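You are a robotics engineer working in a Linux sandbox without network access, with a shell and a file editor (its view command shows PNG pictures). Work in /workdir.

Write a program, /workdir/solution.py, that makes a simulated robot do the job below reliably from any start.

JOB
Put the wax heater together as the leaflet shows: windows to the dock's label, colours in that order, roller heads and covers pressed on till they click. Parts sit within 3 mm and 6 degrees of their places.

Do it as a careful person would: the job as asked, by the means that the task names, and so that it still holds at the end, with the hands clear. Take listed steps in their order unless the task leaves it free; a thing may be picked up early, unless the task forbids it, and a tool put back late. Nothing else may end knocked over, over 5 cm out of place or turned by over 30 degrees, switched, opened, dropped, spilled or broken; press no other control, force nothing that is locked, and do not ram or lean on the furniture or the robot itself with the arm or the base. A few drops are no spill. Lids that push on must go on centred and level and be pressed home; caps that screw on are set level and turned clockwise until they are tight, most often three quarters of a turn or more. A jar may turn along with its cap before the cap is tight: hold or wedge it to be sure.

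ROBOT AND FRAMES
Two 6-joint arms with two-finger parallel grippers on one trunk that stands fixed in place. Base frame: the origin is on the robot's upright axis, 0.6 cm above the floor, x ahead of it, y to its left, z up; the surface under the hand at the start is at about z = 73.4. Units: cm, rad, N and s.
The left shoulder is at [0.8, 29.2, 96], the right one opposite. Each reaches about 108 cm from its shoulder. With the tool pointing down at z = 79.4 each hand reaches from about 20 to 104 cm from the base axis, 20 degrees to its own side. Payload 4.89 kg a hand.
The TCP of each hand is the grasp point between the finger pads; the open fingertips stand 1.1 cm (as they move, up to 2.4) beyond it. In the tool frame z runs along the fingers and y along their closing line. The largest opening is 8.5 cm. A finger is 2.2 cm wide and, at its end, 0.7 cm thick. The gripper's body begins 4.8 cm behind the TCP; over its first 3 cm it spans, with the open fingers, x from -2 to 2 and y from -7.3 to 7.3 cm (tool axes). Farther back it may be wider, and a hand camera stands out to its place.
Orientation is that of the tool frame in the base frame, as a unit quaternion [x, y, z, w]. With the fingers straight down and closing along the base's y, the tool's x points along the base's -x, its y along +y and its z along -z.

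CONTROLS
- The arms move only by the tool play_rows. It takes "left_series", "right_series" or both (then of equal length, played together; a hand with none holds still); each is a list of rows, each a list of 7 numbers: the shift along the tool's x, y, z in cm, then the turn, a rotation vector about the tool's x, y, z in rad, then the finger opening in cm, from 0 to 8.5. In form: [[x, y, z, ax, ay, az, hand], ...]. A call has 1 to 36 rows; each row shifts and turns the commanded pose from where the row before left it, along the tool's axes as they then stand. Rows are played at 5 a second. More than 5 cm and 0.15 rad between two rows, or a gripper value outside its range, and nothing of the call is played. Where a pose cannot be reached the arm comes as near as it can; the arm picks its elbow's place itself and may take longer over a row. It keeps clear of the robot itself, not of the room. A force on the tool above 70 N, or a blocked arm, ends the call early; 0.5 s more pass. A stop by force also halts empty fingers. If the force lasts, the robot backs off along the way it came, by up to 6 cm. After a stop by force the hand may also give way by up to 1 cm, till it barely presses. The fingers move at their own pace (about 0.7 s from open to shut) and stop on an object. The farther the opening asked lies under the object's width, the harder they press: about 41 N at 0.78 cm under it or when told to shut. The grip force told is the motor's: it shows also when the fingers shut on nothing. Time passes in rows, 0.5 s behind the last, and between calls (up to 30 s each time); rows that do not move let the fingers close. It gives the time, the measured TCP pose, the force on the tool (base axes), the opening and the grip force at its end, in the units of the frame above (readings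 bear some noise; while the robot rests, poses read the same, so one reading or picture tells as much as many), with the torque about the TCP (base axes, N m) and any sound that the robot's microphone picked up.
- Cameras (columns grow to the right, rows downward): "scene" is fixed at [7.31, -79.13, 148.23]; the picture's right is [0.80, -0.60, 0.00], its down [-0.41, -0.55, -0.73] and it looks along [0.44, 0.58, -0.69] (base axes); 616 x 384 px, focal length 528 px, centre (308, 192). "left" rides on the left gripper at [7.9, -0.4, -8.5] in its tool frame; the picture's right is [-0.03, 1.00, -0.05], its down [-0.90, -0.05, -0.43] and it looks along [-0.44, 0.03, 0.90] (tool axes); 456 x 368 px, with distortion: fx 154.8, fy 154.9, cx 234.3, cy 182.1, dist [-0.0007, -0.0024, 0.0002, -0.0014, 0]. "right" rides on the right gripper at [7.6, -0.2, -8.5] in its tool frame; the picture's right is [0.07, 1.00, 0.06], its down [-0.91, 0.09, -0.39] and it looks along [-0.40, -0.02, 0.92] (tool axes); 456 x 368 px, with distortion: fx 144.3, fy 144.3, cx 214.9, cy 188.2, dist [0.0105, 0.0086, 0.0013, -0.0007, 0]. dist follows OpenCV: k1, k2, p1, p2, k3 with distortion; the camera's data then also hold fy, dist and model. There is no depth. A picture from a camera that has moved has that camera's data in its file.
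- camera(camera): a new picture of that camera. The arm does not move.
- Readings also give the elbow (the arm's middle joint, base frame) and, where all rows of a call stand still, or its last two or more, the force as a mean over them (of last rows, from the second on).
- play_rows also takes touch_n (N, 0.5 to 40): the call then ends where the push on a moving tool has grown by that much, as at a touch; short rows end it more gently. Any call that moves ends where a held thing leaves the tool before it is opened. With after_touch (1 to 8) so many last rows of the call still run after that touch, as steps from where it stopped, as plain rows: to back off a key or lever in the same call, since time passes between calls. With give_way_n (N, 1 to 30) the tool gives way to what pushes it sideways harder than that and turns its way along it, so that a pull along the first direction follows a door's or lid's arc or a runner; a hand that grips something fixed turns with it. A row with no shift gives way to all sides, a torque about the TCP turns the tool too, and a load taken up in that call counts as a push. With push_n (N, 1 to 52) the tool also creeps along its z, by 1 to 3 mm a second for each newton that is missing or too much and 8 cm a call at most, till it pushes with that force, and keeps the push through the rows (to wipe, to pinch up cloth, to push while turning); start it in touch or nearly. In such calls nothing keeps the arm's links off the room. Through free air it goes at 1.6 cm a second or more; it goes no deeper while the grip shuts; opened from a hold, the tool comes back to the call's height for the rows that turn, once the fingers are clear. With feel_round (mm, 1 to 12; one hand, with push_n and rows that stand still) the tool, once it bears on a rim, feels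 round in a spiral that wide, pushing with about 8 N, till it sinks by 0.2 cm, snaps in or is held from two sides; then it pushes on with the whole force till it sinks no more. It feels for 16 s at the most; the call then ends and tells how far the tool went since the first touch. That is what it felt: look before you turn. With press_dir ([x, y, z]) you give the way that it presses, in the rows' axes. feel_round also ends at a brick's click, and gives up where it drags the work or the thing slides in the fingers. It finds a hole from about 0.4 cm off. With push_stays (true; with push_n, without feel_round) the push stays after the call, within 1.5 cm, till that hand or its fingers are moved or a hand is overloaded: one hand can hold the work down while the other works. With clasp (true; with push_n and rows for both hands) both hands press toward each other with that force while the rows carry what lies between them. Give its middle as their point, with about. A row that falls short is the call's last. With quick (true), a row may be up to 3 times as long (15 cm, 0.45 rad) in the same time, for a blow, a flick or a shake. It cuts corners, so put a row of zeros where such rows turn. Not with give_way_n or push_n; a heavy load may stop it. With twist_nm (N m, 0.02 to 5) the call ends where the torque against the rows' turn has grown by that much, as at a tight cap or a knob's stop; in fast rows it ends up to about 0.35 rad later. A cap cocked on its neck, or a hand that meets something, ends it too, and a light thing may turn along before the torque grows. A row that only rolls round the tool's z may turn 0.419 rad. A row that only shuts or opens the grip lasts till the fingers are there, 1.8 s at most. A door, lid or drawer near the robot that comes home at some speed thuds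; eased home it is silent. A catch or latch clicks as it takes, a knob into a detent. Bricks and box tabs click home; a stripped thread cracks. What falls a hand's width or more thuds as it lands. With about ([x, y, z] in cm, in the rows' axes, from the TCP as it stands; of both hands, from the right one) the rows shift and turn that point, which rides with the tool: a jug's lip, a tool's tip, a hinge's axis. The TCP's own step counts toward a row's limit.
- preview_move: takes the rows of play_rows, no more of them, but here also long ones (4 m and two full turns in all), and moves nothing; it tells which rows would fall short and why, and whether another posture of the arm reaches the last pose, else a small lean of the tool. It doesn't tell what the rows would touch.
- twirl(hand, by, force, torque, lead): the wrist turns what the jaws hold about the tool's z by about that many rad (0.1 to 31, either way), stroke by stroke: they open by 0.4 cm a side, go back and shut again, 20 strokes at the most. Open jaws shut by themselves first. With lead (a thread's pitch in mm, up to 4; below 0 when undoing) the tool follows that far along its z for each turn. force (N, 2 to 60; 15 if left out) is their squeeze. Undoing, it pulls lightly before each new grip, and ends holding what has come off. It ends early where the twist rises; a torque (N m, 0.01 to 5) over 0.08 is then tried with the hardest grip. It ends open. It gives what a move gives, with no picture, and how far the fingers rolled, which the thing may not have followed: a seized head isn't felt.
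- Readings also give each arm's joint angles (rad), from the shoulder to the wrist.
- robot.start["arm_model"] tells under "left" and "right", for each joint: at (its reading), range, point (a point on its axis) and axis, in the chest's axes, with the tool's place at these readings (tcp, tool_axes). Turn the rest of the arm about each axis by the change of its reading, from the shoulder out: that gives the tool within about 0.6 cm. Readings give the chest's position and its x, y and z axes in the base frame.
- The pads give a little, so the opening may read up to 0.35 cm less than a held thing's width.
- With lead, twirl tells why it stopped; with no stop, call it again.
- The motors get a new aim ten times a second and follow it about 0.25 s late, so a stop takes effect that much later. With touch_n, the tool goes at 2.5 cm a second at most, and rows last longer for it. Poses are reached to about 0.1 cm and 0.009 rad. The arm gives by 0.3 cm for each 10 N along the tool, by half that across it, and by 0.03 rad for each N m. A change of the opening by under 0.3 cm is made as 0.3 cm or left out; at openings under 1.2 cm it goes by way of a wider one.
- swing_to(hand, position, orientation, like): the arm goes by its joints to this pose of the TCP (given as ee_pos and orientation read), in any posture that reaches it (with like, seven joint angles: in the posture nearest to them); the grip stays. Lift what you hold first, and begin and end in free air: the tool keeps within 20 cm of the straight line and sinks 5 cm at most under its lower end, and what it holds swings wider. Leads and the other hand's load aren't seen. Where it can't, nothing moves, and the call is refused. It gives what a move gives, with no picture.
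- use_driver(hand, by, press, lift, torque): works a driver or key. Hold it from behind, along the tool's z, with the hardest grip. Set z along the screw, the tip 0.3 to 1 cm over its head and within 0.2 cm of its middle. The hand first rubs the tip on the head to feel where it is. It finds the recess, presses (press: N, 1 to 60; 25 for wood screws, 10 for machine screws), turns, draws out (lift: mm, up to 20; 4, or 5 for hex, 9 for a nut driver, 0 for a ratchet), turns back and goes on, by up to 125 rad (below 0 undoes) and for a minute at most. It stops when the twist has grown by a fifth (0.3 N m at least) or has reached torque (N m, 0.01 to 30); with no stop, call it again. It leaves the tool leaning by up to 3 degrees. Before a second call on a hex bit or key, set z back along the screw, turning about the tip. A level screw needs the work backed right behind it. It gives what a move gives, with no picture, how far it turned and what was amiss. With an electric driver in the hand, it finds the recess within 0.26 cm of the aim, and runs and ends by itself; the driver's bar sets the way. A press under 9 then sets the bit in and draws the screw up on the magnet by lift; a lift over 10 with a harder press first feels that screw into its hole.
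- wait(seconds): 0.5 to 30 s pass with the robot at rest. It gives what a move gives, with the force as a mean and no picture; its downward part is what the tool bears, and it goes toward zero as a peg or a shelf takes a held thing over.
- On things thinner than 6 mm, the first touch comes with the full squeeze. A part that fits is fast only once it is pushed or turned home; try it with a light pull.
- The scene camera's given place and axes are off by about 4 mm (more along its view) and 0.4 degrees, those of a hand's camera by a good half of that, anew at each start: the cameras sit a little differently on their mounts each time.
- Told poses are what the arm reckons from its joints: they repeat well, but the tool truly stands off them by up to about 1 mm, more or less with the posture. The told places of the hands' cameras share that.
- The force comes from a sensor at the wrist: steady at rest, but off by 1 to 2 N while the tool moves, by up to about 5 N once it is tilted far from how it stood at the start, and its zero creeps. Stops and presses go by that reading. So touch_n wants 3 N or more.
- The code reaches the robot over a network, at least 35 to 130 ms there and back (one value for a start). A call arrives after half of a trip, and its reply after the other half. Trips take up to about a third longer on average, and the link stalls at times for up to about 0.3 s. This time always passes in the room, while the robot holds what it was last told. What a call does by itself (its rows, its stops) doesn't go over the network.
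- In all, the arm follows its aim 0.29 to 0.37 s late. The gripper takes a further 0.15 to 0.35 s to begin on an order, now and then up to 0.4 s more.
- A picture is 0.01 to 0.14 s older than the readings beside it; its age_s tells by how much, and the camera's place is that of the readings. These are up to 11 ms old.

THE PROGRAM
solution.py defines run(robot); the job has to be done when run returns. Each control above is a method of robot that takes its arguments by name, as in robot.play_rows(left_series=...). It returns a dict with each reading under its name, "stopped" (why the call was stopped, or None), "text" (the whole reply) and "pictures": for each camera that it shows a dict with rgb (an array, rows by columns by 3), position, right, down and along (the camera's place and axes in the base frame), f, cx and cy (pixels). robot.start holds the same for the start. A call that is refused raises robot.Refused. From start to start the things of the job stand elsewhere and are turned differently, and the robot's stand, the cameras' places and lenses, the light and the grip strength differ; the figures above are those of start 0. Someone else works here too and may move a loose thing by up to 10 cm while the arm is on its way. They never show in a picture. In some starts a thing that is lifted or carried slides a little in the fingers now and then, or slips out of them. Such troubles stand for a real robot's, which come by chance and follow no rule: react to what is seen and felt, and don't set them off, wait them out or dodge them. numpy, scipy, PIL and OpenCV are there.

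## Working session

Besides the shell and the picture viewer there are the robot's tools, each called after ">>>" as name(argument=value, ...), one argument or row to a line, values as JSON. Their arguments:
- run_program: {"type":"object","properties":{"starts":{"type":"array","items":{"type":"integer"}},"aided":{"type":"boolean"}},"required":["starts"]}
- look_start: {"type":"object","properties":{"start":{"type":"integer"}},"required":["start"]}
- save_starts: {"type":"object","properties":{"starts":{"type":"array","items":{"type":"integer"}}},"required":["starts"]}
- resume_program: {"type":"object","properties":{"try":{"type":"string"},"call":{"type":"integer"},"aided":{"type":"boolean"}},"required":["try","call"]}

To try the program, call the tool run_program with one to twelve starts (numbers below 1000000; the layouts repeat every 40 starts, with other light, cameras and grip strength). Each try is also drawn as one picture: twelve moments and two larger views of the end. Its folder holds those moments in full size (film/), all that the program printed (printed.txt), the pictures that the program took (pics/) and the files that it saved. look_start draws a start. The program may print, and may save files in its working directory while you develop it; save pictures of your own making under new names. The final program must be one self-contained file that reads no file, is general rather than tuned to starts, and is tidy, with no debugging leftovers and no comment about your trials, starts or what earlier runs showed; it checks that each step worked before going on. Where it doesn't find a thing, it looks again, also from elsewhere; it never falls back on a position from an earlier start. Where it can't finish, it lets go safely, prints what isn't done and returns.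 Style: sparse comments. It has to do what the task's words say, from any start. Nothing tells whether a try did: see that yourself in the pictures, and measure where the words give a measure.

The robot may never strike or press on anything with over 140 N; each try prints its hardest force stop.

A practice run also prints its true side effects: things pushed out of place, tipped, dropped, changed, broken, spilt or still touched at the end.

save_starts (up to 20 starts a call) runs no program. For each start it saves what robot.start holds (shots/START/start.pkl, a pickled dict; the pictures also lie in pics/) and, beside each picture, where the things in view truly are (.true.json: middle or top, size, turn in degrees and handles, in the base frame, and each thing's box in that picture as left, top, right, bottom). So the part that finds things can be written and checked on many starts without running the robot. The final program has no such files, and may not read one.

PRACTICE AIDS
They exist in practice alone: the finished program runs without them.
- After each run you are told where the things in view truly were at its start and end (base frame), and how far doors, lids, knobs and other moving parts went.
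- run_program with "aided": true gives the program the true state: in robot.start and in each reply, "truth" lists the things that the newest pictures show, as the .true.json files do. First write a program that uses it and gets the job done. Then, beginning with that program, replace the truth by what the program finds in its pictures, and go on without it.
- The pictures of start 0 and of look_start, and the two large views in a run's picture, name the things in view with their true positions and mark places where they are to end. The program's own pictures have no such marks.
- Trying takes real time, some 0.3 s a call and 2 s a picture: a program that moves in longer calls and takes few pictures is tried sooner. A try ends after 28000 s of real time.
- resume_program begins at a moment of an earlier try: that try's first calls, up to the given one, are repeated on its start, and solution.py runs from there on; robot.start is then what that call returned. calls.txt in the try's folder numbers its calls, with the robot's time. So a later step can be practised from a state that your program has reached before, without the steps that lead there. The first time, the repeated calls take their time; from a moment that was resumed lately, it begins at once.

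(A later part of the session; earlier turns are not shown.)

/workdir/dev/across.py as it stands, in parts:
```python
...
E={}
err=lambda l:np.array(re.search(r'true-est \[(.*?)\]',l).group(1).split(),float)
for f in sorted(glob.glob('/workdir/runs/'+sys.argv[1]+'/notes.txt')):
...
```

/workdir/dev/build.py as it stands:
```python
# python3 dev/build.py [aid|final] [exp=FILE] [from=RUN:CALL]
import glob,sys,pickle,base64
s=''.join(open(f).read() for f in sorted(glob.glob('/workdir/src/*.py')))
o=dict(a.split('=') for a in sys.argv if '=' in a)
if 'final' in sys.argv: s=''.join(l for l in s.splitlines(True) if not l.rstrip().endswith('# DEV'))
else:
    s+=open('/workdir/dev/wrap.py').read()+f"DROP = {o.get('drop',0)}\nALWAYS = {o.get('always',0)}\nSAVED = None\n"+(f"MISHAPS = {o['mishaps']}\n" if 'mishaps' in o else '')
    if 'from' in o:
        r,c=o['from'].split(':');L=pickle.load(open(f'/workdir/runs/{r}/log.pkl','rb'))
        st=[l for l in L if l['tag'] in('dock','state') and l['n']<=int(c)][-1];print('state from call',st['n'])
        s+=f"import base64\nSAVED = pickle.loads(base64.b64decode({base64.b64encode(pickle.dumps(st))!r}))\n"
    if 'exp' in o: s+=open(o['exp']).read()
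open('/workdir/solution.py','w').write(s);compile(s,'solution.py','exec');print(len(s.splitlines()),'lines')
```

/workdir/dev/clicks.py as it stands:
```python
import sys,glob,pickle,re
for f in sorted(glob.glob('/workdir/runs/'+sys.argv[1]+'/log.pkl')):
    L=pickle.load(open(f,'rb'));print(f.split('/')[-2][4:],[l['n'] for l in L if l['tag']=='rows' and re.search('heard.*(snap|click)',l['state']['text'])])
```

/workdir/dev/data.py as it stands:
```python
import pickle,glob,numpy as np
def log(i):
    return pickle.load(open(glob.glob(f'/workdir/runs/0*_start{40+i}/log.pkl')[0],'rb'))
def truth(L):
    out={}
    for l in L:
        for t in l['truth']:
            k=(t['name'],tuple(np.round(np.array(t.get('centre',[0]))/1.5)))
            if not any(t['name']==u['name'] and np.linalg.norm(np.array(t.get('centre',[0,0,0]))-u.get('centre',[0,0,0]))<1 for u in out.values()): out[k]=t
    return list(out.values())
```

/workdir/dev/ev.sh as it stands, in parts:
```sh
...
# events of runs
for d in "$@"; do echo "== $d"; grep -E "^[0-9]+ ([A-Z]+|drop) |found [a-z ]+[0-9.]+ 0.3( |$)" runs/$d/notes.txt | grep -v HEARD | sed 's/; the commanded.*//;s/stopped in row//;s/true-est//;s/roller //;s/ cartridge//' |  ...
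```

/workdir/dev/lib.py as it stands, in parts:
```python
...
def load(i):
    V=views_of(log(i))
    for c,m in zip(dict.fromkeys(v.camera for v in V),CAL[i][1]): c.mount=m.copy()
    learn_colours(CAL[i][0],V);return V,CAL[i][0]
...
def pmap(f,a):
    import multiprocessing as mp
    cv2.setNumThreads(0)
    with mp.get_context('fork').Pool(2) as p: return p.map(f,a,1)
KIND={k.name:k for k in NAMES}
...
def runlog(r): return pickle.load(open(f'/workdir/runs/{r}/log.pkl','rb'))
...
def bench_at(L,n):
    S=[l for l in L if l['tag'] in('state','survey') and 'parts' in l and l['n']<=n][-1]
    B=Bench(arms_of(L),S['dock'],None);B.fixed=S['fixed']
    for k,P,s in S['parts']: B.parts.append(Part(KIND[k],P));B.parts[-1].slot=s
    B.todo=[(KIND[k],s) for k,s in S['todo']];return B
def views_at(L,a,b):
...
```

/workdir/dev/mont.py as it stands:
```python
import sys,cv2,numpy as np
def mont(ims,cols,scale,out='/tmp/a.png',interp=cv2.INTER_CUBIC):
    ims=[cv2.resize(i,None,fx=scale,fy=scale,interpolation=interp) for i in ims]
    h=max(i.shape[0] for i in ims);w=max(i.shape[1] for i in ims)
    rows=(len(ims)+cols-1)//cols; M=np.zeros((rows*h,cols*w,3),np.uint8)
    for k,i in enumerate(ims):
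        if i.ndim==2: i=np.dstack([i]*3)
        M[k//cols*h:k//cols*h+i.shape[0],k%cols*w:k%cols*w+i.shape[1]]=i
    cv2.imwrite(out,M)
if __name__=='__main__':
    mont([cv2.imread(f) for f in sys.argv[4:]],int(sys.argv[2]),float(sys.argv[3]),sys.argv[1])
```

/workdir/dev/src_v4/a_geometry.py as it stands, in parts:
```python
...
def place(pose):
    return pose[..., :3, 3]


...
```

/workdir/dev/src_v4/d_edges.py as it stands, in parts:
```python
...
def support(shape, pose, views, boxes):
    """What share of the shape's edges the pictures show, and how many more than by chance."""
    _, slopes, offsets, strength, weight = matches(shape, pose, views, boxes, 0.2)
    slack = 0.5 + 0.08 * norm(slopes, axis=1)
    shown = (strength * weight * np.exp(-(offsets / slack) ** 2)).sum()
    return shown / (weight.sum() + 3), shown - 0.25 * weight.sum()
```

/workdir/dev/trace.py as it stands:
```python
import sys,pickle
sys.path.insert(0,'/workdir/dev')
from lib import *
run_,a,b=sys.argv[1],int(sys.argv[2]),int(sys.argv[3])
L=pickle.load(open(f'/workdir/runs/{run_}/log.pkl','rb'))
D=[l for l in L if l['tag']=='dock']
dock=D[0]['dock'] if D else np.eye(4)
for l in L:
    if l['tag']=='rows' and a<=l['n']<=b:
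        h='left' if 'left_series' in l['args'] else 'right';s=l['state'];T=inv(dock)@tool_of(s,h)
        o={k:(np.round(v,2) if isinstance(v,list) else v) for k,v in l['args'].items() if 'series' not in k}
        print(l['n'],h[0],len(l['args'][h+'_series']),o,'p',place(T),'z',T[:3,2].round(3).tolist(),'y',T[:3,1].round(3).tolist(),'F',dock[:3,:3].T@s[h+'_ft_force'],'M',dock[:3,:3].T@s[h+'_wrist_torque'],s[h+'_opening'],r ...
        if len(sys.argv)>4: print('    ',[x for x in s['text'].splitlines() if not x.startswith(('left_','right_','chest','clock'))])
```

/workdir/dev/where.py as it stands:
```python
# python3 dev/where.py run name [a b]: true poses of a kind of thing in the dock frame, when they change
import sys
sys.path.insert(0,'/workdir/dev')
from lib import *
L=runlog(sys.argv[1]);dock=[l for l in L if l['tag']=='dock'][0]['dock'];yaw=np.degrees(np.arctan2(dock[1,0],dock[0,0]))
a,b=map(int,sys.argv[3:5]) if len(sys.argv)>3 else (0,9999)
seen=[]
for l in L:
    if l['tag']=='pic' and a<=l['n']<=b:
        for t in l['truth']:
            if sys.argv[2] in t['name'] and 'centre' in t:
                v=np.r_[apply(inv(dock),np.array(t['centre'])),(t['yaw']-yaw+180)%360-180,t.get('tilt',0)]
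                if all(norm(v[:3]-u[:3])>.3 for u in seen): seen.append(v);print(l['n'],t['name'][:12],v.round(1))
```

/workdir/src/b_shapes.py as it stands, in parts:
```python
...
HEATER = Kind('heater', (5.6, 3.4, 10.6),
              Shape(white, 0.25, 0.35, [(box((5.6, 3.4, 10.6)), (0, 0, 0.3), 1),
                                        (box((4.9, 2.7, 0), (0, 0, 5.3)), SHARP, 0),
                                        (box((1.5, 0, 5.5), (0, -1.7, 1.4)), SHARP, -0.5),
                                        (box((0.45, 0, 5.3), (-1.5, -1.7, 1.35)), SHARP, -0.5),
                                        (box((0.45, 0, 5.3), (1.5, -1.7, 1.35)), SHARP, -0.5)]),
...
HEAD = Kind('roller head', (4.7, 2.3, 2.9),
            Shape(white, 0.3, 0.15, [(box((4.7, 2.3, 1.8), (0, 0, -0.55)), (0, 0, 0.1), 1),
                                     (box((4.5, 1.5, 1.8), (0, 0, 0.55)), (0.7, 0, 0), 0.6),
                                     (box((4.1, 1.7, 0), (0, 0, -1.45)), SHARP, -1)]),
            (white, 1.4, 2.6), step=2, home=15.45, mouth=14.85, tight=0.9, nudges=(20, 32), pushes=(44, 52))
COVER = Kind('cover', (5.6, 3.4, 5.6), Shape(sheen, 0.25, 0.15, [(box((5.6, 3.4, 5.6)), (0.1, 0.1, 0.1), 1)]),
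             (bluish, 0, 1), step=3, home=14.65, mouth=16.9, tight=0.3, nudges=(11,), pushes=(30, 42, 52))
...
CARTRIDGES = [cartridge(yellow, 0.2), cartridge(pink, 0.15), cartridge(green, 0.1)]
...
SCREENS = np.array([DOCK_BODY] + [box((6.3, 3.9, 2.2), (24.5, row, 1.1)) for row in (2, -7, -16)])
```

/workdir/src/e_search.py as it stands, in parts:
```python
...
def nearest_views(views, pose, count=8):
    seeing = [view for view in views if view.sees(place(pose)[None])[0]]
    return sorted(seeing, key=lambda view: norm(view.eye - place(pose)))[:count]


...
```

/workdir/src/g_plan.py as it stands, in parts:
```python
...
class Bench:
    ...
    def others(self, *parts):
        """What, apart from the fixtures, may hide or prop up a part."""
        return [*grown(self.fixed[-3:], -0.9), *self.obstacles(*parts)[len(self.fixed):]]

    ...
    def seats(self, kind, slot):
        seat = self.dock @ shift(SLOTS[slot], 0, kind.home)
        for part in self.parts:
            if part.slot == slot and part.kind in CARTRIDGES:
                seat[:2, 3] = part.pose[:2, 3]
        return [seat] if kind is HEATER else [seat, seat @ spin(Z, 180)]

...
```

View /tmp/m.png

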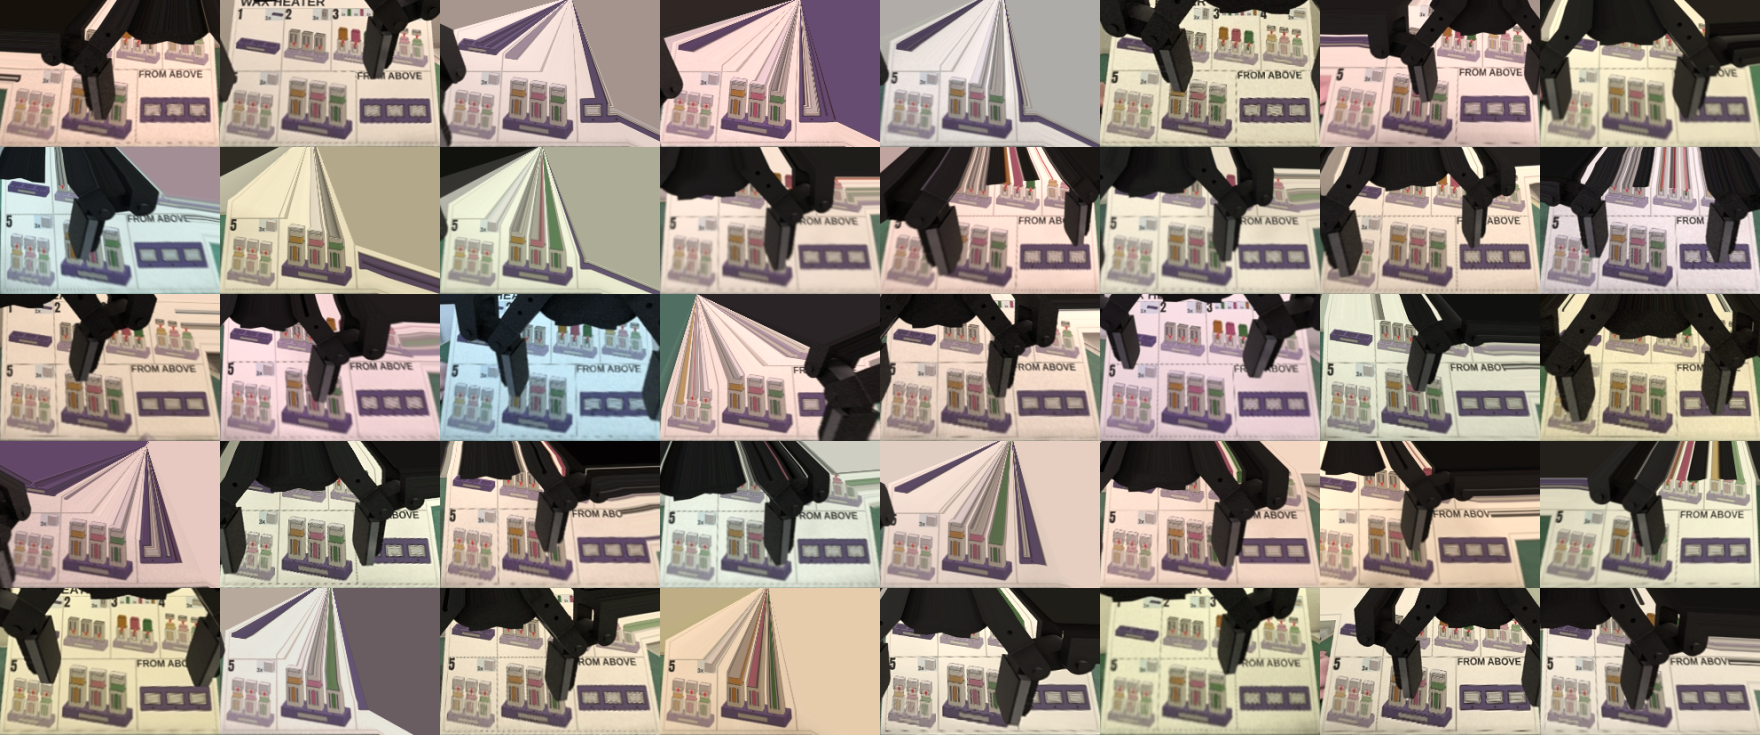

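```bash
cd /workdir; python3 dev/build.py; du -sh runs; df -h . | tail -1
```

```text
1945 lines
9.0G	runs
/dev/vda        252G   11G   71G  14% /
```

>>> run_program(
  starts=[85,90,91,92,93,94,95,96,98,110],
  aided=true,
)

```text
start 85: the program ran to its end; ended at 851 s after 376 calls; force stops 0; side effects: none; picture: runs/025_start85/film.png
truly, at the start (base frame, cm): cartridge heater middle [65.1, 11.6, 79.6], turned -64.0 degrees; yellow wax cartridge middle [69.3, -26.0, 78.7], turned 29.0 degrees; cartridge heater middle [87.5, 40.5, 78.4], turned 92.0 degrees; pink wax cartridge middle [77.3, -17.5, 79.9], turned 78.0 degrees; cartridge heater middle [83.0, 29.8, 79.6], turned -174.0 degrees; green wax cartridge middle [78.8, -26.8, 78.7], turned 38.0 degrees; roller head middle [79.2, 22.7, 75.4], turned 148.0 degrees; dust cover middle [85.5, -16.1, 76.0], turned -112.0 degrees; roller head middle [85.2, -3.5, 75.4], turned -96.0 degrees; dust cover middle [59.6, -23.3, 74.8], turned 170.0 degrees; roller head middle [72.9, 37.4, 75.4], turned -109.0 degrees; dust cover middle [70.0, 24.9, 76.0], turned 64.0 degrees; black job board middle [75.9, 7.8, 74.8], turned -102.0 degrees; heater dock middle [80.3, 6.9, 76.1], turned -102.0 degrees
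truly, at the end (base frame, cm): cartridge heater middle [80.4, 6.8, 80.8], turned -102.0 degrees; yellow wax cartridge middle [81.9, 14.3, 83.5], turned 78.0 degrees; cartridge heater middle [78.8, -0.6, 80.8], turned -102.0 degrees; pink wax cartridge middle [80.4, 6.9, 83.5], turned 78.0 degrees; cartridge heater middle [81.9, 14.4, 80.8], turned -101.0 degrees; green wax cartridge middle [78.9, -0.6, 83.5], turned 78.0 degrees; roller head middle [78.8, -0.6, 89.8], turned 78.0 degrees; dust cover middle [81.9, 14.4, 88.9], turned 78.0 degrees; roller head middle [81.9, 14.3, 89.8], turned 78.0 degrees; dust cover middle [78.8, -0.6, 88.9], turned 78.0 degrees; roller head middle [80.4, 6.9, 89.8], turned 78.0 degrees; dust cover middle [80.4, 6.8, 88.9], turned 78.0 degrees
clock 851.3 real 1006 cpu 51

start 90: the program ran to its end; ended at 894 s after 389 calls; force stops 0; side effects: none; picture: runs/025_start90/film.png
truly, at the start (base frame, cm): cartridge heater middle [85.6, 21.6, 80.4], turned 154.0 degrees; yellow wax cartridge middle [82.6, -11.7, 80.7], turned -85.0 degrees; cartridge heater middle [69.4, 13.2, 80.4], turned 16.0 degrees; pink wax cartridge middle [79.2, -21.9, 80.7], turned -107.0 degrees; cartridge heater middle [80.0, 38.0, 79.2], turned -95.0 degrees; green wax cartridge middle [84.0, -20.1, 80.7], turned 88.0 degrees; roller head middle [77.4, 24.5, 76.2], turned 165.0 degrees; dust cover middle [76.5, -13.6, 76.8], turned 162.0 degrees; roller head middle [63.1, 30.9, 76.2], turned 97.0 degrees; dust cover middle [64.3, 3.2, 76.8], turned 92.0 degrees; roller head middle [73.0, 34.4, 76.2], turned 54.0 degrees; dust cover middle [65.2, 21.3, 76.8], turned -174.0 degrees; black job board middle [78.2, 4.6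, 75.6], turned -92.0 degrees; heater dock middle [82.7, 4.4, 76.9], turned -92.0 degrees
truly, at the end (base frame, cm): cartridge heater middle [82.9, 12.0, 81.6], turned -92.0 degrees; yellow wax cartridge middle [82.9, 12.0, 84.3], turned -92.0 degrees; cartridge heater middle [82.5, -3.1, 81.6], turned -91.0 degrees; pink wax cartridge middle [82.7, 4.5, 84.3], turned -92.0 degrees; cartridge heater middle [82.7, 4.4, 81.6], turned -92.0 degrees; green wax cartridge middle [82.5, -3.1, 84.3], turned 89.0 degrees; roller head middle [82.9, 12.0, 90.5], turned 88.0 degrees; dust cover middle [82.9, 12.0, 89.7], turned 89.0 degrees; roller head middle [82.5, -3.1, 90.6], turned 88.0 degrees; dust cover middle [82.5, -3.1, 89.7], turned 89.0 degrees; roller head middle [82.6, 4.5, 90.6], turned 88.0 degrees; dust cover middle [82.7, 4.4, 89.7], turned 89.0 degrees
clock 894.4 real 1038 cpu 47

start 91: the program ran to its end; ended at 986 s after 412 calls; force stops 0; side effects: none; picture: runs/025_start91/film.png
truly, at the start (base frame, cm): cartridge heater middle [56.7, 20.3, 79.6], turned 9.0 degrees; yellow wax cartridge middle [42.6, -36.0, 74.3], turned 173.0 degrees; cartridge heater middle [39.8, 37.9, 78.4], turned -23.0 degrees; pink wax cartridge middle [48.2, -21.5, 79.9], turned 86.0 degrees; cartridge heater middle [47.8, 27.1, 79.6], turned 134.0 degrees; green wax cartridge middle [28.8, -29.7, 78.7], turned 114.0 degrees; roller head middle [35.5, 9.4, 75.5], turned -12.0 degrees; dust cover middle [36.1, -13.6, 76.0], turned 100.0 degrees; roller head middle [30.4, 28.6, 75.5], turned 80.0 degrees; dust cover middle [28.9, -7.2, 76.0], turned -144.0 degrees; roller head middle [40.7, 17.6, 75.5], turned 91.0 degrees; dust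 cover middle [43.6, -14.1, 76.0], turned 94.0 degrees; wax heater leaflet middle [76.3, -3.5, 86.4], turned -101.0 degrees; towel middle [75.9, 37.5, 75.6], its own corners [[86.2, 40.2, 75.4], [81.6, 30.5, 73.4], [82.0, 31.6, 74.0], [70.7, 50.3, 74.2]], 23% lying open; heater dock middle [47.7, 3.1, 76.1], turned -94.0 degrees; black job board middle [43.3, 3.4, 74.8], turned -94.0 degrees
truly, at the end (base frame, cm): cartridge heater middle [47.8, 3.1, 80.8], turned -93.0 degrees; yellow wax cartridge middle [48.2, 10.7, 83.5], turned -94.0 degrees; cartridge heater middle [47.3, -4.5, 80.8], turned -94.0 degrees; pink wax cartridge middle [47.8, 3.0, 83.5], turned 87.0 degrees; cartridge heater middle [48.2, 10.7, 80.8], turned -94.0 degrees; green wax cartridge middle [47.4, -4.5, 83.5], turned 86.0 degrees; roller head middle [48.2, 10.7, 89.8], turned -94.0 degrees; dust cover middle [48.2, 10.7, 88.9], turned 87.0 degrees; roller head middle [47.8, 3.0, 89.8], turned -93.0 degrees; dust cover middle [47.8, 3.1, 88.9], turned 87.0 degrees; roller head middle [47.4, -4.5, 89.8], turned -94.0 degrees; dust cover middle [47.3, -4.5, 88.9], turned 86.0 degrees; pump head middle [53.9, -75.3, 79.9], turned -94.0 degrees
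clock 986.1 real 1136 cpu 55

start 92: the program ran to its end; ended at 1436 s after 627 calls; force stops 0; side effects: none; picture: runs/025_start92/film.png
truly, at the start (base frame, cm): cartridge heater middle [35.1, 14.6, 80.0], turned 98.0 degrees; yellow wax cartridge middle [47.2, -26.5, 79.2], turned -42.0 degrees; cartridge heater middle [45.3, 28.4, 80.0], turned 19.0 degrees; pink wax cartridge middle [58.0, -22.8, 79.2], turned 9.0 degrees; cartridge heater middle [48.6, 42.2, 78.8], turned -161.0 degrees; green wax cartridge middle [62.9, -4.6, 80.4], turned -31.0 degrees; roller head middle [33.5, 8.1, 75.9], turned 86.0 degrees; dust cover middle [37.2, -24.4, 76.2], turned 56.0 degrees; roller head middle [33.0, 39.3, 74.7], turned 39.0 degrees; dust cover middle [35.8, 0.6, 76.4], turned -74.0 degrees; roller head middle [50.5, 23.6, 75.9], turned -167.0 degrees; dust cover middle [39.0, -10.1, 76.4], turned -172.0 degrees; heater dock middle [53.7, 8.5, 76.5], turned -84.0 degrees; black job board middle [49.2, 8.1, 75.2], turned -84.0 degrees; wax heater leaflet middle [82.2, 8.2, 86.8], turned -96.0 degrees; towel middle [75.9, 47.0, 76.0], its own corners [[85.6, 51.4, 75.8], [82.7, 41.1, 73.8], [82.9, 42.2, 74.4], [68.7, 58.9, 74.7]], 23% lying open
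truly, at the end (base frame, cm): cartridge heater middle [54.5, 1.0, 81.2], turned -84.0 degrees; yellow wax cartridge middle [52.8, 16.2, 84.0], turned -84.0 degrees; cartridge heater middle [53.7, 8.5, 81.2], turned -84.0 degrees; pink wax cartridge middle [53.8, 8.5, 84.0], turned 96.0 degrees; cartridge heater middle [52.9, 16.1, 81.2], turned -84.0 degrees; green wax cartridge middle [54.5, 0.9, 84.0], turned -84.0 degrees; roller head middle [52.8, 16.2, 90.2], turned 96.0 degrees; dust cover middle [53.7, 8.5, 89.4], turned 96.0 degrees; roller head middle [54.5, 0.9, 90.2], turned 96.0 degrees; dust cover middle [52.9, 16.1, 89.4], turned 96.0 degrees; roller head middle [53.8, 8.5, 90.2], turned -84.0 degrees; dust cover middle [54.5, 1.0, 89.4], turned 96.0 degrees; pump head middle [72.4, -67.8, 80.3], turned -84.0 degrees
clock 1436.4 real 1579 cpu 99 252 TROUBLE the roller head has been moved 338 TROUBLE the grip missed 471 TROUBLE the cover is not held with its open en

start 93: the program ran to its end; ended at 1078 s after 446 calls; force stops 0; side effects: none; picture: runs/025_start93/film.png
truly, at the start (base frame, cm): cartridge heater middle [38.3, 43.1, 79.1], turned 147.0 degrees; yellow wax cartridge middle [46.1, -29.2, 74.9], turned 2.0 degrees; cartridge heater middle [38.0, 33.3, 80.3], turned -98.0 degrees; pink wax cartridge middle [54.8, -14.0, 80.6], turned 93.0 degrees; cartridge heater middle [47.5, 34.5, 80.3], turned -33.0 degrees; green wax cartridge middle [36.6, -2.3, 80.6], turned -1.0 degrees; roller head middle [50.1, 26.9, 76.1], turned -104.0 degrees; dust cover middle [59.8, -2.9, 76.7], turned 170.0 degrees; roller head middle [58.7, 31.4, 76.1], turned -86.0 degrees; dust cover middle [33.8, 13.8, 76.7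], turned -64.0 degrees; roller head middle [57.0, 39.6, 76.1], turned 105.0 degrees; dust cover middle [59.1, 18.0, 76.7], turned -79.0 degrees; heater dock middle [51.5, 10.3, 76.8], turned -87.0 degrees; black job board middle [47.0, 10.1, 75.5], turned -87.0 degrees; wax heater leaflet middle [80.1, 9.0, 87.1], turned -97.0 degrees; towel middle [75.4, 47.8, 76.3], its own corners [[85.3, 51.7, 76.0], [81.9, 41.5, 74.1], [82.2, 42.7, 74.7], [68.8, 59.9, 74.9]], 23% lying open
truly, at the end (base frame, cm): cartridge heater middle [51.1, 17.9, 81.5], turned -87.0 degrees; yellow wax cartridge middle [51.1, 17.9, 84.2], turned -87.0 degrees; cartridge heater middle [51.8, 2.7, 81.5], turned -87.0 degrees; pink wax cartridge middle [51.5, 10.2, 84.2], turned 93.0 degrees; cartridge heater middle [51.4, 10.3, 81.5], turned -87.0 degrees; green wax cartridge middle [51.9, 2.7, 84.2], turned -87.0 degrees; roller head middle [51.5, 10.2, 90.4], turned -86.0 degrees; dust cover middle [51.1, 17.9, 89.6], turned 93.0 degrees; roller head middle [51.1, 17.9, 90.4], turned -87.0 degrees; dust cover middle [51.4, 10.3, 89.6], turned 94.0 degrees; roller head middle [51.9, 2.7, 90.4], turned 93.0 degrees; dust cover middle [51.8, 2.7, 89.6], turned 92.0 degrees; pump head middle [66.7, -66.8, 80.6], turned -87.0 degrees
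clock 1077.6 real 1242 cpu 71

start 94: the program ran to its end; ended at 1011 s after 435 calls; force stops 0; side effects: none; picture: runs/025_start94/film.png
truly, at the start (base frame, cm): cartridge heater middle [37.2, 15.2, 80.2], turned 71.0 degrees; yellow wax cartridge middle [43.1, -30.6, 80.5], turned 179.0 degrees; cartridge heater middle [31.5, 26.0, 80.2], turned -56.0 degrees; pink wax cartridge middle [47.4, -25.9, 80.5], turned 85.0 degrees; cartridge heater middle [50.3, 27.4, 80.2], turned 16.0 degrees; green wax cartridge middle [27.8, -9.4, 80.5], turned -98.0 degrees; roller head middle [55.0, -0.3, 76.0], turned 75.0 degrees; dust cover middle [27.5, -32.3, 76.1], turned 148.0 degrees; roller head middle [48.3, 21.4, 76.0], turned -23.0 degrees; dust cover middle [28.8, 1.1, 76.6], turned 141.0 degrees; roller head middle [39.2, 32.3, 74.8], turned -49.0 degrees; dust cover middle [28.9, -15.9, 76.6], turned -4.0 degrees; wax heater leaflet middle [73.9, -14.3, 86.9], turned -107.0 degrees; heater dock middle [47.7, -1.3, 76.7], turned -95.0 degrees; black job board middle [43.2, -0.9, 75.4], turned -95.0 degrees; towel middle [76.9, 32.2, 76.1], its own corners [[87.3, 34.6, 75.9], [82.4, 25.1, 74.0], [82.9, 26.1, 74.5], [72.2, 45.2, 74.8]], 23% lying open
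truly, at the end (base frame, cm): dust cover middle [47.0, -9.0, 89.5], turned -95.0 degrees; pump head middle [51.5, -79.8, 80.5], turned -95.0 degrees
clock 1010.5 real 1150 cpu 56

start 95: the program ran to its end; ended at 933 s after 396 calls; force stops 0; side effects: none; picture: runs/025_start95/film.png
truly, at the start (base frame, cm): cartridge heater middle [33.1, 0.4, 79.9], turned -45.0 degrees; yellow wax cartridge middle [55.4, -34.4, 79.0], turned -156.0 degrees; cartridge heater middle [40.2, 30.2, 78.7], turned -2.0 degrees; pink wax cartridge middle [57.7, -25.0, 80.2], turned 97.0 degrees; cartridge heater middle [54.9, 27.0, 79.9], turned -94.0 degrees; green wax cartridge middle [60.4, -17.7, 80.2], turned -174.0 degrees; roller head middle [41.0, 16.5, 75.7], turned 136.0 degrees; dust cover middle [39.6, -37.0, 75.1], turned 40.0 degrees; roller head middle [37.4, -18.6, 75.7], turned 170.0 degrees; dust cover middle [34.1, -11.8, 76.3], turned -86.0 degrees; roller head middle [35.2, 22.3, 75.7], turned 94.0 degrees; dust cover middle [63.7, -4.7, 76.3], turned -24.0 degrees; heater dock middle [52.5, -0.9, 76.4], turned -83.0 degrees; black job board middle [48.1, -1.5, 75.1], turned -83.0 degrees; wax heater leaflet middle [80.9, -3.3, 86.6], turned -81.0 degrees; towel middle [73.6, 38.2, 75.8], its own corners [[83.2, 42.8, 75.6], [80.6, 32.4, 73.7], [80.8, 33.6, 74.2], [66.1, 49.8, 74.5]], 23% lying open
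truly, at the end (base frame, cm): cartridge heater middle [52.6, -0.8, 81.1], turned -83.0 degrees; yellow wax cartridge middle [51.6, 6.8, 83.8], turned -83.0 degrees; cartridge heater middle [51.6, 6.7, 81.1], turned -83.0 degrees; pink wax cartridge middle [52.6, -0.9, 83.8], turned 97.0 degrees; cartridge heater middle [53.6, -8.4, 81.1], turned -83.0 degrees; green wax cartridge middle [53.6, -8.4, 83.8], turned -83.0 degrees; roller head middle [51.6, 6.8, 90.0], turned -83.0 degrees; dust cover middle [53.6, -8.4, 89.2], turned 97.0 degrees; roller head middle [52.6, -0.9, 90.0], turned 97.0 degrees; dust cover middle [52.6, -0.8, 89.2], turned 98.0 degrees; roller head middle [53.7, -8.4, 90.1], turned -83.0 degrees; dust cover middle [51.6, 6.7, 89.2], turned 97.0 degrees
clock 932.8 real 1086 cpu 47

start 96: the program ran to its end; ended at 1175 s after 511 calls; force stops 0; side effects: none; picture: runs/025_start96/film.png
truly, at the start (base frame, cm): cartridge heater middle [76.8, 21.8, 79.9], turned -102.0 degrees; yellow wax cartridge middle [76.1, -34.6, 79.1], turned -20.0 degrees; cartridge heater middle [86.7, 20.7, 79.9], turned 144.0 degrees; pink wax cartridge middle [71.5, -20.8, 80.3], turned 57.0 degrees; cartridge heater middle [82.2, 32.3, 78.7], turned -102.0 degrees; green wax cartridge middle [84.0, -25.5, 80.3], turned 93.0 degrees; roller head middle [59.5, 3.3, 75.8], turned -100.0 degrees; dust cover middle [88.7, -5.0, 76.3], turned -78.0 degrees; roller head middle [86.7, 8.6, 75.8], turned 71.0 degrees; dust cover middle [61.8, -10.2, 76.3], turned 90.0 degrees; roller head middle [62.8, 12.2, 75.8], turned -74.0 degrees; dust cover middle [93.0, -13.8, 76.3], turned -151.0 degrees; heater dock middle [80.0, -1.3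, 76.4], turned -85.0 degrees; black job board middle [75.6, -1.6, 75.1], turned -85.0 degrees
truly, at the end (base frame, cm): cartridge heater middle [80.0, -1.3, 81.1], turned -85.0 degrees; yellow wax cartridge middle [79.6, 6.2, 83.9], turned 94.0 degrees; cartridge heater middle [80.7, -8.8, 81.1], turned -85.0 degrees; pink wax cartridge middle [80.1, -1.3, 83.9], turned 95.0 degrees; cartridge heater middle [79.5, 6.3, 81.1], turned -85.0 degrees; green wax cartridge middle [80.8, -8.9, 83.9], turned 95.0 degrees; roller head middle [79.5, 6.2, 90.1], turned 94.0 degrees; dust cover middle [80.7, -8.8, 89.3], turned 94.0 degrees; roller head middle [80.8, -8.9, 90.1], turned -85.0 degrees; dust cover middle [80.0, -1.3, 89.3], turned 95.0 degrees; roller head middle [80.1, -1.3, 90.1], turned 95.0 degrees; dust cover middle [79.5, 6.3, 89.3], turned 94.0 degrees
clock 1175.0 real 1333 cpu 68 312 TROUBLE stopped in row 11 (right hand): the he

start 98: the program ran to its end; ended at 1820 s after 867 calls; force stops 0; side effects: none; picture: runs/025_start98/film.png
truly, at the start (base frame, cm): cartridge heater middle [48.3, 27.2, 78.8], turned -20.0 degrees; yellow wax cartridge middle [82.9, -40.0, 74.6], turned -173.0 degrees; cartridge heater middle [46.5, 15.2, 80.0], turned -71.0 degrees; pink wax cartridge middle [85.0, -19.3, 80.3], turned 123.0 degrees; cartridge heater middle [53.4, 20.2, 80.0], turned -147.0 degrees; green wax cartridge middle [95.1, -29.9, 75.8], turned 122.0 degrees; roller head middle [41.7, 11.6, 75.8], turned -10.0 degrees; dust cover middle [84.2, -7.7, 76.4], turned 109.0 degrees; roller head middle [53.7, -8.7, 75.8], turned -61.0 degrees; dust cover middle [59.5, -15.5, 76.4], turned 24.0 degrees; roller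 head middle [66.6, 22.8, 75.8], turned -13.0 degrees; dust cover middle [65.9, -20.4, 76.4], turned 47.0 degrees; towel middle [71.9, 44.5, 76.0], its own corners [[78.5, 52.8, 75.7], [80.7, 42.3, 73.8], [80.4, 43.5, 74.4], [60.1, 51.7, 74.6]], 23% lying open; black job board middle [66.2, -2.4, 75.2], turned -57.0 degrees; heater dock middle [69.9, 0.1, 76.5], turned -57.0 degrees; wax heater leaflet middle [94.1, 15.9, 86.8], turned -46.0 degrees
truly, at the end (base frame, cm): cartridge heater middle [70.0, 0.2, 81.2], turned -57.0 degrees; yellow wax cartridge middle [65.8, 6.5, 83.9], turned -57.0 degrees; cartridge heater middle [65.7, 6.5, 81.2], turned -57.0 degrees; pink wax cartridge middle [70.0, 0.3, 83.9], turned 123.0 degrees; cartridge heater middle [74.0, -6.2, 81.2], turned -57.0 degrees; green wax cartridge middle [79.2, -19.4, 76.9], turned 34.0 degrees; roller head middle [65.8, 6.5, 90.2], turned 124.0 degrees; dust cover middle [84.1, -7.6, 76.4], turned 109.0 degrees; roller head middle [74.0, -6.1, 80.6], turned -81.0 degrees; dust cover middle [59.5, -15.5, 76.4], turned 24.0 degrees; roller head middle [70.0, 0.2, 90.2], turned 123.0 degrees; dust cover middle [65.9, -20.4, 76.4], turned 47.0 degrees
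Not done: roller head 3, cover 2, cover 1, cover 3
clock 1820.2 real 1887 cpu 269 137 TROUBLE stopped in row 5 (right hand): the hel 278 TROUBLE stopped in row 17 (right hand): the he 450 TROUBLE the roller head is not home

start 110: the program ran to its end; ended at 1054 s after 450 calls; force stops 0; side effects: none; picture: runs/025_start110/film.png
truly, at the start (base frame, cm): cartridge heater middle [66.6, 13.0, 80.8], turned -78.0 degrees; yellow wax cartridge middle [61.8, -34.2, 79.9], turned 146.0 degrees; cartridge heater middle [35.4, 13.6, 80.8], turned -74.0 degrees; pink wax cartridge middle [76.2, -35.8, 75.5], turned -141.0 degrees; cartridge heater middle [42.7, 35.4, 76.0], turned -142.0 degrees; green wax cartridge middle [42.5, -11.1, 81.1], turned 109.0 degrees; roller head middle [62.7, 28.0, 76.7], turned 132.0 degrees; dust cover middle [73.2, -10.1, 77.2], turned -102.0 degrees; roller head middle [56.1, -13.0, 76.7], turned 99.0 degrees; dust cover middle [45.0, -0.3, 77.2], turned -59.0 degrees; roller head middle [61.8, 21.0, 76.7], turned 36.0 degrees; dust cover middle [62.6, -15.7, 77.2], turned 1.0 degrees; heater dock middle [59.7, 0.6, 77.3], turned -75.0 degrees; wax heater leaflet middle [86.3, 4.4, 87.6], turned -72.0 degrees; black job board middle [55.4, -0.6, 76.0], turned -75.0 degrees
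truly, at the end (base frame, cm): cartridge heater middle [59.8, 0.6, 82.0], turned -75.0 degrees; yellow wax cartridge middle [57.9, 7.9, 84.7], turned 105.0 degrees; cartridge heater middle [57.8, 7.9, 82.0], turned -75.0 degrees; pink wax cartridge middle [59.8, 0.5, 84.7], turned 105.0 degrees; cartridge heater middle [61.6, -6.8, 82.0], turned -75.0 degrees; green wax cartridge middle [61.6, -6.9, 84.7], turned 105.0 degrees; roller head middle [61.6, -6.9, 91.0], turned 105.0 degrees; dust cover middle [61.6, -6.8, 90.1], turned 104.0 degrees; roller head middle [57.9, 7.8, 91.0], turned -75.0 degrees; dust cover middle [59.8, 0.6, 90.1], turned 105.0 degrees; roller head middle [59.8, 0.5, 91.0], turned 105.0 degrees; dust cover middle [57.8, 7.9, 90.1], turned 105.0 degrees
clock 1053.6 real 1193 cpu 56
```

```bash
cd /workdir; python3 dev/clicks.py '025_*'; awk '$1>=130 && $1<=450' runs/025_start98/notes.txt | grep -v -E "found (roller|cover)|state|(inspect|hover|released|carried|across) (roller|pink|yellow|heater)" | sed 's/true-est//;s/stopped in row//;s/ cartridge//' | cut -c1-120; python3 dev/where.py 025_start98 green
```

```text
start110 [261, 307, 352, 377, 401, 442]
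start85 [238, 266, 294, 317, 343, 368]
start90 [225, 251, 279, 302, 357, 381]
start91 [232, 263, 308, 335, 378, 405]
start92 [238, 321, 411, 505, 573, 619]
start93 [265, 292, 321, 345, 398, 439]
start94 [236, 283, 330, 353, 399, 427]
start95 [228, 259, 288, 313, 365, 388]
start96 [261, 293, 383, 406, 455, 503]
start98 [354, 403]
137 TROUBLE  5 (right hand): the held thing left the tool; the commanded pose is now the measured one
164 survey 9 12
164 found pink 0.61 |  [ 0.02  0.05 -0.05] yaw -0.6 tilt 0/0
164 found yellow 0.6 |  [-0.02  0.08 -0.1 ] yaw -0.6 tilt 90/90
164 found green 0.61 |  [-0.04  0.03 -0.1 ] yaw -71.8 tilt 90/90
181   over [-0.06  0.02 10.29] [-0.2, 0.4, -1.4] False 
182   mouth [-0.06  0.07  7.66] [-0.4, 0.4, 1.6] False 
183   lower [-0.03  0.12  1.14] [-3.5, -0.7, 19.7] False 
184   press [-0.03  0.14 -0.08] [-4.4, -3.9, 38.2] False 
205   over [ 0.02 -0.   10.28] [2.5, 2.6, -1.4] False 
206   mouth [ 0.02 -0.01  7.64] [2.2, 2.2, 1.3] False 
207   lower [ 0.02 -0.1   0.65] [0.1, 2.6, 13.8] False 
208   press [ 0.05 -0.1  -0.2 ] [2.3, 0.6, 38.7] False 
220 inspect green 4 0.55 3.7 |  [-0.06 -0.03 -0.1 ] yaw -71.6 tilt 90/90
220 MOVE green 0.25
222 hover green 0.74 right y 0 0 7.5 |  [-0.06 -0.03 -0.1 ] yaw -71.6 tilt 90/90
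229 released green |  [-0.03 -0.01 -0.1 ] yaw 63.5 tilt 90/90
237 inspect green 4 0.58 3.9 |  [-0.07 -0.04 -0.1 ] yaw 63.7 tilt 90/90
239 hover green 0.6 right y 38 52 3.0 |  [-0.07 -0.04 -0.1 ] yaw 63.7 tilt 90/90
243 carried green 2.28 0.63 6.9 |  [-1.19  1.75 -0.02] yaw 0.8 tilt 4/0
247 across green 2 14 0.62 7.6 |  [-0.4   0.44  0.34] yaw 0.8 tilt 4/2
247 SLID green |  [-0.4   0.44  0.34] yaw 0.8 tilt 4/2
249   over [-0.01  0.03  9.74] [-1.2, 2.2, -1.8] False 
250   mouth [-0.01  0.04  7.73] [-1.2, 2.3, 0.9] False  15
251   lower [0.82 0.07 6.67] [-1.1, 1.1, 2.0] False  11
258   press [ 2.41 -0.03 -0.22] [13.8, -24.5, 31.7] False 
262 released green |  [  4.94 -13.03  -7.1 ] yaw -89.2 tilt 90/0
278 TROUBLE  17 (right hand): the held thing left the tool; the commanded pose is now the measured one
305 survey 6 12
313 MOVE roller head 0.25
321 MOVE roller head 0.25
350   over [-0.01  0.04  2.82] [1.8, 2.0, -0.1] False 
351   mouth [-0.08 -0.04  0.64] [0.8, 2.3, 0.5] False  18
352   light [-0.07 -0.09  0.42] [-1.8, 2.9, 19.9] False 
353   light [-0.08 -0.12  0.15] [-2.5, 3.7, 29.5] False 
354   press [-0.06 -0.13 -0.21] [-3.7, 3.4, 43.4] True 
368 MOVE roller head 0.25
400   over [-0.02 -0.01  2.76] [2.6, 2.9, -0.6] False 
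401   mouth [-0.04 -0.12  0.53] [1.5, 3.4, 0.0] False  17
402   light [-0.06 -0.14  0.28] [0.6, 4.0, 18.6] False 
403   light [-0.09 -0.17 -0.19] [0.5, 3.8, 30.9] True 
427   over [-0.07 -0.03  2.76] [1.7, 2.3, -0.6] False 
428   mouth [-0.02  0.01  0.24] [1.2, 2.2, -0.6] False 
429   light [-0.01  0.08 -2.2 ] [0.2, 2.0, 10.0] False 
430   light [-0.03 -0.02 -2.88] [0.1, 3.0, 26.3] False 
442 PRESSED roller head -6.32 False
450 TROUBLE the roller head is not home
1 green wax ca [ 38.9   4.6   1.  178.8  90. ]
229 green wax ca [ 38.   -4.    1.  134.8  90. ]
243 green wax ca [   5.5   -0.1   19.4 -179.2    4. ]
262 green wax ca [21.4 -3.   2.1 90.8 90. ]
```

```bash
cd /workdir; python3 dev/trace.py 025_start98 238 261 1 | sed "s/\"right joints allow[^\"]*\"//; s/ y \[[^]]*\]//; s/; the commanded.*//" | grep -v '^ *\[\]$' | cut -c1-260; cat > /tmp/v.py <<'E'
import sys
sys.path.insert(0,'/workdir/dev')
from lib import *
L=runlog(sys.argv[1]);N=[int(a) for a in sys.argv[2:]]
ims=[(255*(l['pic']['rgb'][...,::-1]/255)**.7).astype('u1') for l in L if l['tag']=='pic' and l['n'] in N]
cv2.imwrite('/tmp/m.png',np.hstack(ims))
E
python3 /tmp/v.py 025_start98 239 243 245 246 262
```

```text
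238 r 19 {} p [41.79 -7.74  7.44] z [-0.424, 0.441, -0.791] F [-1.67  1.09 -0.8 ] M [-0.05 -0.16  0.01] 4.28 506.1 
240 r 12 {'touch_n': 7} p [41.8  -7.71  2.9 ] z [-0.43, 0.428, -0.795] F [-1.75  0.79 -0.7 ] M [-0.02 -0.18 -0.05] 4.28 509.3 
241 r 1 {} p [41.8  -7.71  2.89] z [-0.43, 0.428, -0.795] F [-2.28  0.53 -0.4 ] M [-0.03 -0.24 -0.05] 2.28 511.4 
242 r 33 {} p [ 9.29 -0.04 24.83] z [-0.792, -0.0, -0.61] F [-2.72  0.23 -1.6 ] M [-0.   -0.22  0.05] 2.28 518.8 
244 l 18 {} p [-2.83 -1.47 23.25] z [0.492, -0.627, -0.605] F [ 1.86  0.1  -0.  ] M [-0.05  0.12 -0.17] 8.52 523.7 
     ["left joints allow a turn about the tool's z of: [4.363, -1.571]"]
245 l 5 {} p [-2.84 -1.49 18.35] z [0.499, -0.622, -0.604] F [1.91 0.18 0.1 ] M [-0.03  0.14 -0.17] 8.52 525.4 
     ["left joints allow a turn about the tool's z of: [4.363, -1.571]"]
247 l 25 {} p [-63.75   8.15  37.31] z [-0.0, -0.0, -1.0] F [ 0.05  0.08 -0.6 ] M [-0.01  0.01 -0.  ] 8.52 531.2 
     ["left joints allow a turn about the tool's z of: [2.618, -3.316]"]
248 r 6 {} p [ 9.31 -0.05 24.82] z [-0.792, -0.0, -0.61] F [-2.47  0.06 -1.8 ] M [-0.01 -0.2   0.04] 2.28 533.6 
249 r 7 {'touch_n': 5} p [10.67 -0.03 24.81] z [-0.776, -0.003, -0.63] F [-2.5  0.2 -1.8] M [-0.01 -0.18  0.05] 2.28 535.8 
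250 r 15 {'touch_n': 4} p [10.66 -0.02 22.8 ] z [-0.772, 0.001, -0.635] F [-2.58  0.25  0.9 ] M [ 0.03 -0.17  0.04] 2.28 540.0 stopped in row 15 (right hand): the force on the tool changed by as much as was asked
     [, "stopped in row 15 (right hand): the force on the tool changed by as much as was asked
251 r 26 {'touch_n': 35} p [11.5   0.01 21.74] z [-0.779, 0.008, -0.627] F [-1.52 -0.32  2.  ] M [-0.03 -0.09  0.03] 2.28 542.6 stopped in row 11 (right hand): the force on the tool changed by as much as was asked
     [, "stopped in row 11 (right hand): the force on the tool changed by as much as was asked
252 r 5 {'push_n': 42, 'press_dir': array([-0.78, -0.01,  0.63])} p [12.44 -0.01 20.64] z [-0.789, 0.019, -0.614] F [15.28 -0.2  25.  ] M [-0.09  0.37  0.08] 2.32 544.4 
253 r 5 {'push_n': 42, 'press_dir': array([-0.79, -0.02,  0.61])} p [12.97 -0.06 19.75] z [-0.785, 0.023, -0.62] F [26.98  0.88 29.6 ] M [-0.1   0.2   0.09] 2.32 546.1 
254 r 5 {'push_n': 42, 'press_dir': array([-0.78, -0.02,  0.62])} p [13.32 -0.07 18.67] z [-0.781, 0.021, -0.625] F [34.39  0.69 28.6 ] M [-0.12 -0.03  0.19] 2.32 547.8 
255 r 5 {'push_n': 42, 'press_dir': array([-0.78, -0.02,  0.62])} p [13.29 -0.1  17.71] z [-0.78, 0.019, -0.625] F [33.26 -0.12 28.8 ] M [-0.2   0.07  0.24] 2.28 549.5 
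256 r 5 {'push_n': 42, 'press_dir': array([-0.78, -0.02,  0.63])} p [13.26 -0.11 16.7 ] z [-0.78, 0.015, -0.626] F [33.49 -1.59 29.3 ] M [-0.28 -0.03  0.23] 2.28 551.2 
257 r 5 {'push_n': 42, 'press_dir': array([-0.78, -0.02,  0.63])} p [13.16 -0.1  15.69] z [-0.782, 0.016, -0.623] F [30.81 -2.22 30.5 ] M [-0.22  0.16  0.23] 2.28 553.0 
258 r 5 {'push_n': 42, 'press_dir': array([-0.78, -0.02,  0.62])} p [13.08 -0.08 14.85] z [-0.785, 0.015, -0.62] F [28.06 -1.86 31.7 ] M [-0.26  0.28  0.26] 2.28 554.7 
259 r 1 {} p [13.23 -0.07 14.82] z [-0.787, 0.015, -0.617] F [-2.69  0.09 -0.6 ] M [-0.01 -0.17  0.03] 3.72 557.0 
260 r 4 {} p [11.41 -0.15 17.85] z [-0.782, 0.01, -0.623] F [-2.92  0.47 -0.4 ] M [-0.03 -0.21  0.08] 3.72 558.6 
261 r 4 {} p [13.31 -0.16 19.34] z [-0.785, 0.015, -0.62] F [-2.86  0.56 -0.4 ] M [-0.05 -0.22  0.1 ] 3.72 560.1 
```

View /tmp/m.png

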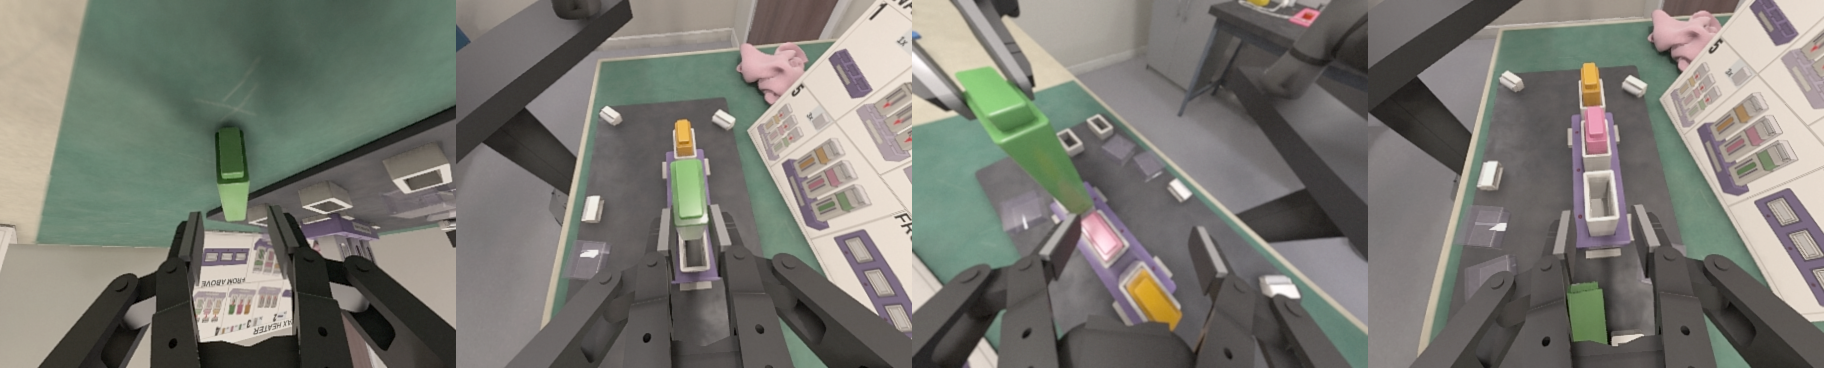

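```bash
cd /workdir; cat > dev/t_seated.py <<'E'
import os;os.environ['OPENBLAS_NUM_THREADS']='1'
exec(open('/workdir/dev/lib.py').read())
def nxt(k,s): return CARTRIDGES[s] if k is HEATER else HEAD if k.step==1 else COVER if k is HEAD else None
def sh(k,P,V,B,extra=()):
    sc=[*B.dock@SCREENS,*B.others(),*extra]
    return support(k.shape,P,V,sc)
def one(r):
    L=pickle.load(open(r,'rb'));out=[];r=r[14:-8]
    for i,l in enumerate(L):
        if l['tag']=='released':
            B=bench_at(L,l['n']-1);k=KIND[l['a'][0]];x,y,z=place(inv(B.dock)@l['pose'])
            if abs(y)>.5 or abs(z-k.home)>.1: continue
            s=int(round(x/7.6))+1;V=views_at(L,l['n'],l['n']);B.parts=[p for p in B.parts if p.slot is not None]
            out.append(('rel',k.step,1,*sh(k,l['pose'],V,B),r,l['n']))
            n=nxt(k,s)
            if n: out.append(('rel',n.step,0,*sh(n,B.seats(n,s)[0],V,B,[l['pose']@k.body]),r,l['n']))
        if l['tag']=='survey':
            B=bench_at(L,l['n']);P=[p for p in L[:i] if p['tag']=='pic'][-l['a'][1]:];V=views_at(L,P[0]['n'],P[-1]['n']);A=[p for p in B.parts if p.slot is not None]
            for s in range(3):
                st=sorted([p for p in A if p.slot==s],key=lambda p:p.kind.step);n=HEATER
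                if st:
                    p=st[-1];B.parts=[q for q in A if q is not p];out.append(('sur',p.kind.step,1,*sh(p.kind,p.pose,nearest_views(V,p.pose),B),r,l['n']));n=nxt(p.kind,s)
                B.parts=A
                if n: Q=B.seats(n,s)[0];out.append(('sur',n.step,0,*sh(n,Q,nearest_views(V,Q),B),r,l['n']))
    return out
R=sum(pmap(one,sorted(glob.glob('/workdir/runs/019*/log.pkl')+glob.glob('/workdir/runs/02[0145]*/log.pkl'))),[])
for w,st,t in itertools.product(('rel','sur'),range(4),(1,0)):
    a=sorted([r for r in R if r[:3]==(w,st,t)],key=lambda r:r[3]*(1 if t else -1))
    if a: print(w,st,t,len(a),np.percentile([r[3] for r in a],[0,2,10,50,90,98,100]),[(r[5],r[6],round(float(r[3]),2),round(float(r[4]),1)) for r in a[:2]])
E
python3 dev/t_seated.py
```

```text
rel 0 1 125 [0.47 0.53 0.61 0.7  0.77 0.79 0.81] [('025_start93', 120, 0.47, 6.1), ('020_start34', 96, 0.51, 6.9)]
rel 1 1 123 [0.   0.14 0.26 0.43 0.58 0.64 0.66] [('025_start98', 262, 0.0, -3.5), ('020_start33', 302, 0.1, -1.6)]
rel 1 0 125 [0.   0.   0.   0.   0.04 0.09 0.25] [('021_start26', 173, 0.25, 0.8), ('019_start22', 127, 0.1, -1.6)]
rel 2 1 124 [0.   0.03 0.08 0.37 0.51 0.55 0.67] [('019_start25', 239, 0.0, -0.1), ('021_start12', 695, 0.02, -0.1)]
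rel 2 0 123 [0.   0.02 0.07 0.16 0.27 0.34 0.42] [('020_start37', 333, 0.42, 3.6), ('025_start94', 211, 0.36, 2.8)]
rel 3 1 121 [0.01 0.03 0.04 0.1  0.33 0.47 0.58] [('025_start90', 385, 0.01, -0.9), ('020_start33', 496, 0.02, -3.3)]
rel 3 0 124 [0.01 0.03 0.05 0.1  0.19 0.24 0.31] [('025_start96', 265, 0.31, 2.1), ('024_start82', 311, 0.3, 1.6)]
sur 0 1 26 [0.65 0.66 0.68 0.74 0.78 0.78 0.78] [('025_start98', 164, 0.65, 53.5), ('025_start98', 164, 0.67, 59.1)]
sur 0 0 156 [0.04 0.04 0.06 0.08 0.11 0.12 0.14] [('021_start20', 47, 0.14, -19.8), ('020_start37', 110, 0.13, -10.3)]
sur 1 1 84 [0.   0.   0.01 0.46 0.62 0.67 0.7 ] [('025_start98', 773, 0.0, -7.3), ('025_start98', 594, 0.0, -7.5)]
sur 1 0 26 [0.   0.   0.   0.   0.07 0.11 0.15] [('020_start37', 309, 0.15, -4.5), ('021_start9', 163, 0.08, -9.6)]
sur 2 1 77 [0.12 0.15 0.22 0.39 0.53 0.56 0.58] [('025_start98', 538, 0.12, -6.6), ('025_start98', 716, 0.13, -6.1)]
sur 2 0 84 [0.01 0.04 0.07 0.16 0.24 0.34 0.37] [('025_start98', 305, 0.37, 4.8), ('024_start80', 265, 0.34, 4.6)]
sur 3 1 14 [0.19 0.21 0.29 0.36 0.46 0.47 0.48] [('021_start7', 728, 0.19, -0.0), ('024_start86', 540, 0.29, 2.8)]
sur 3 0 77 [0.09 0.12 0.14 0.21 0.3  0.36 0.39] [('021_start4', 444, 0.39, 3.9), ('021_start4', 444, 0.36, 4.2)]
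```

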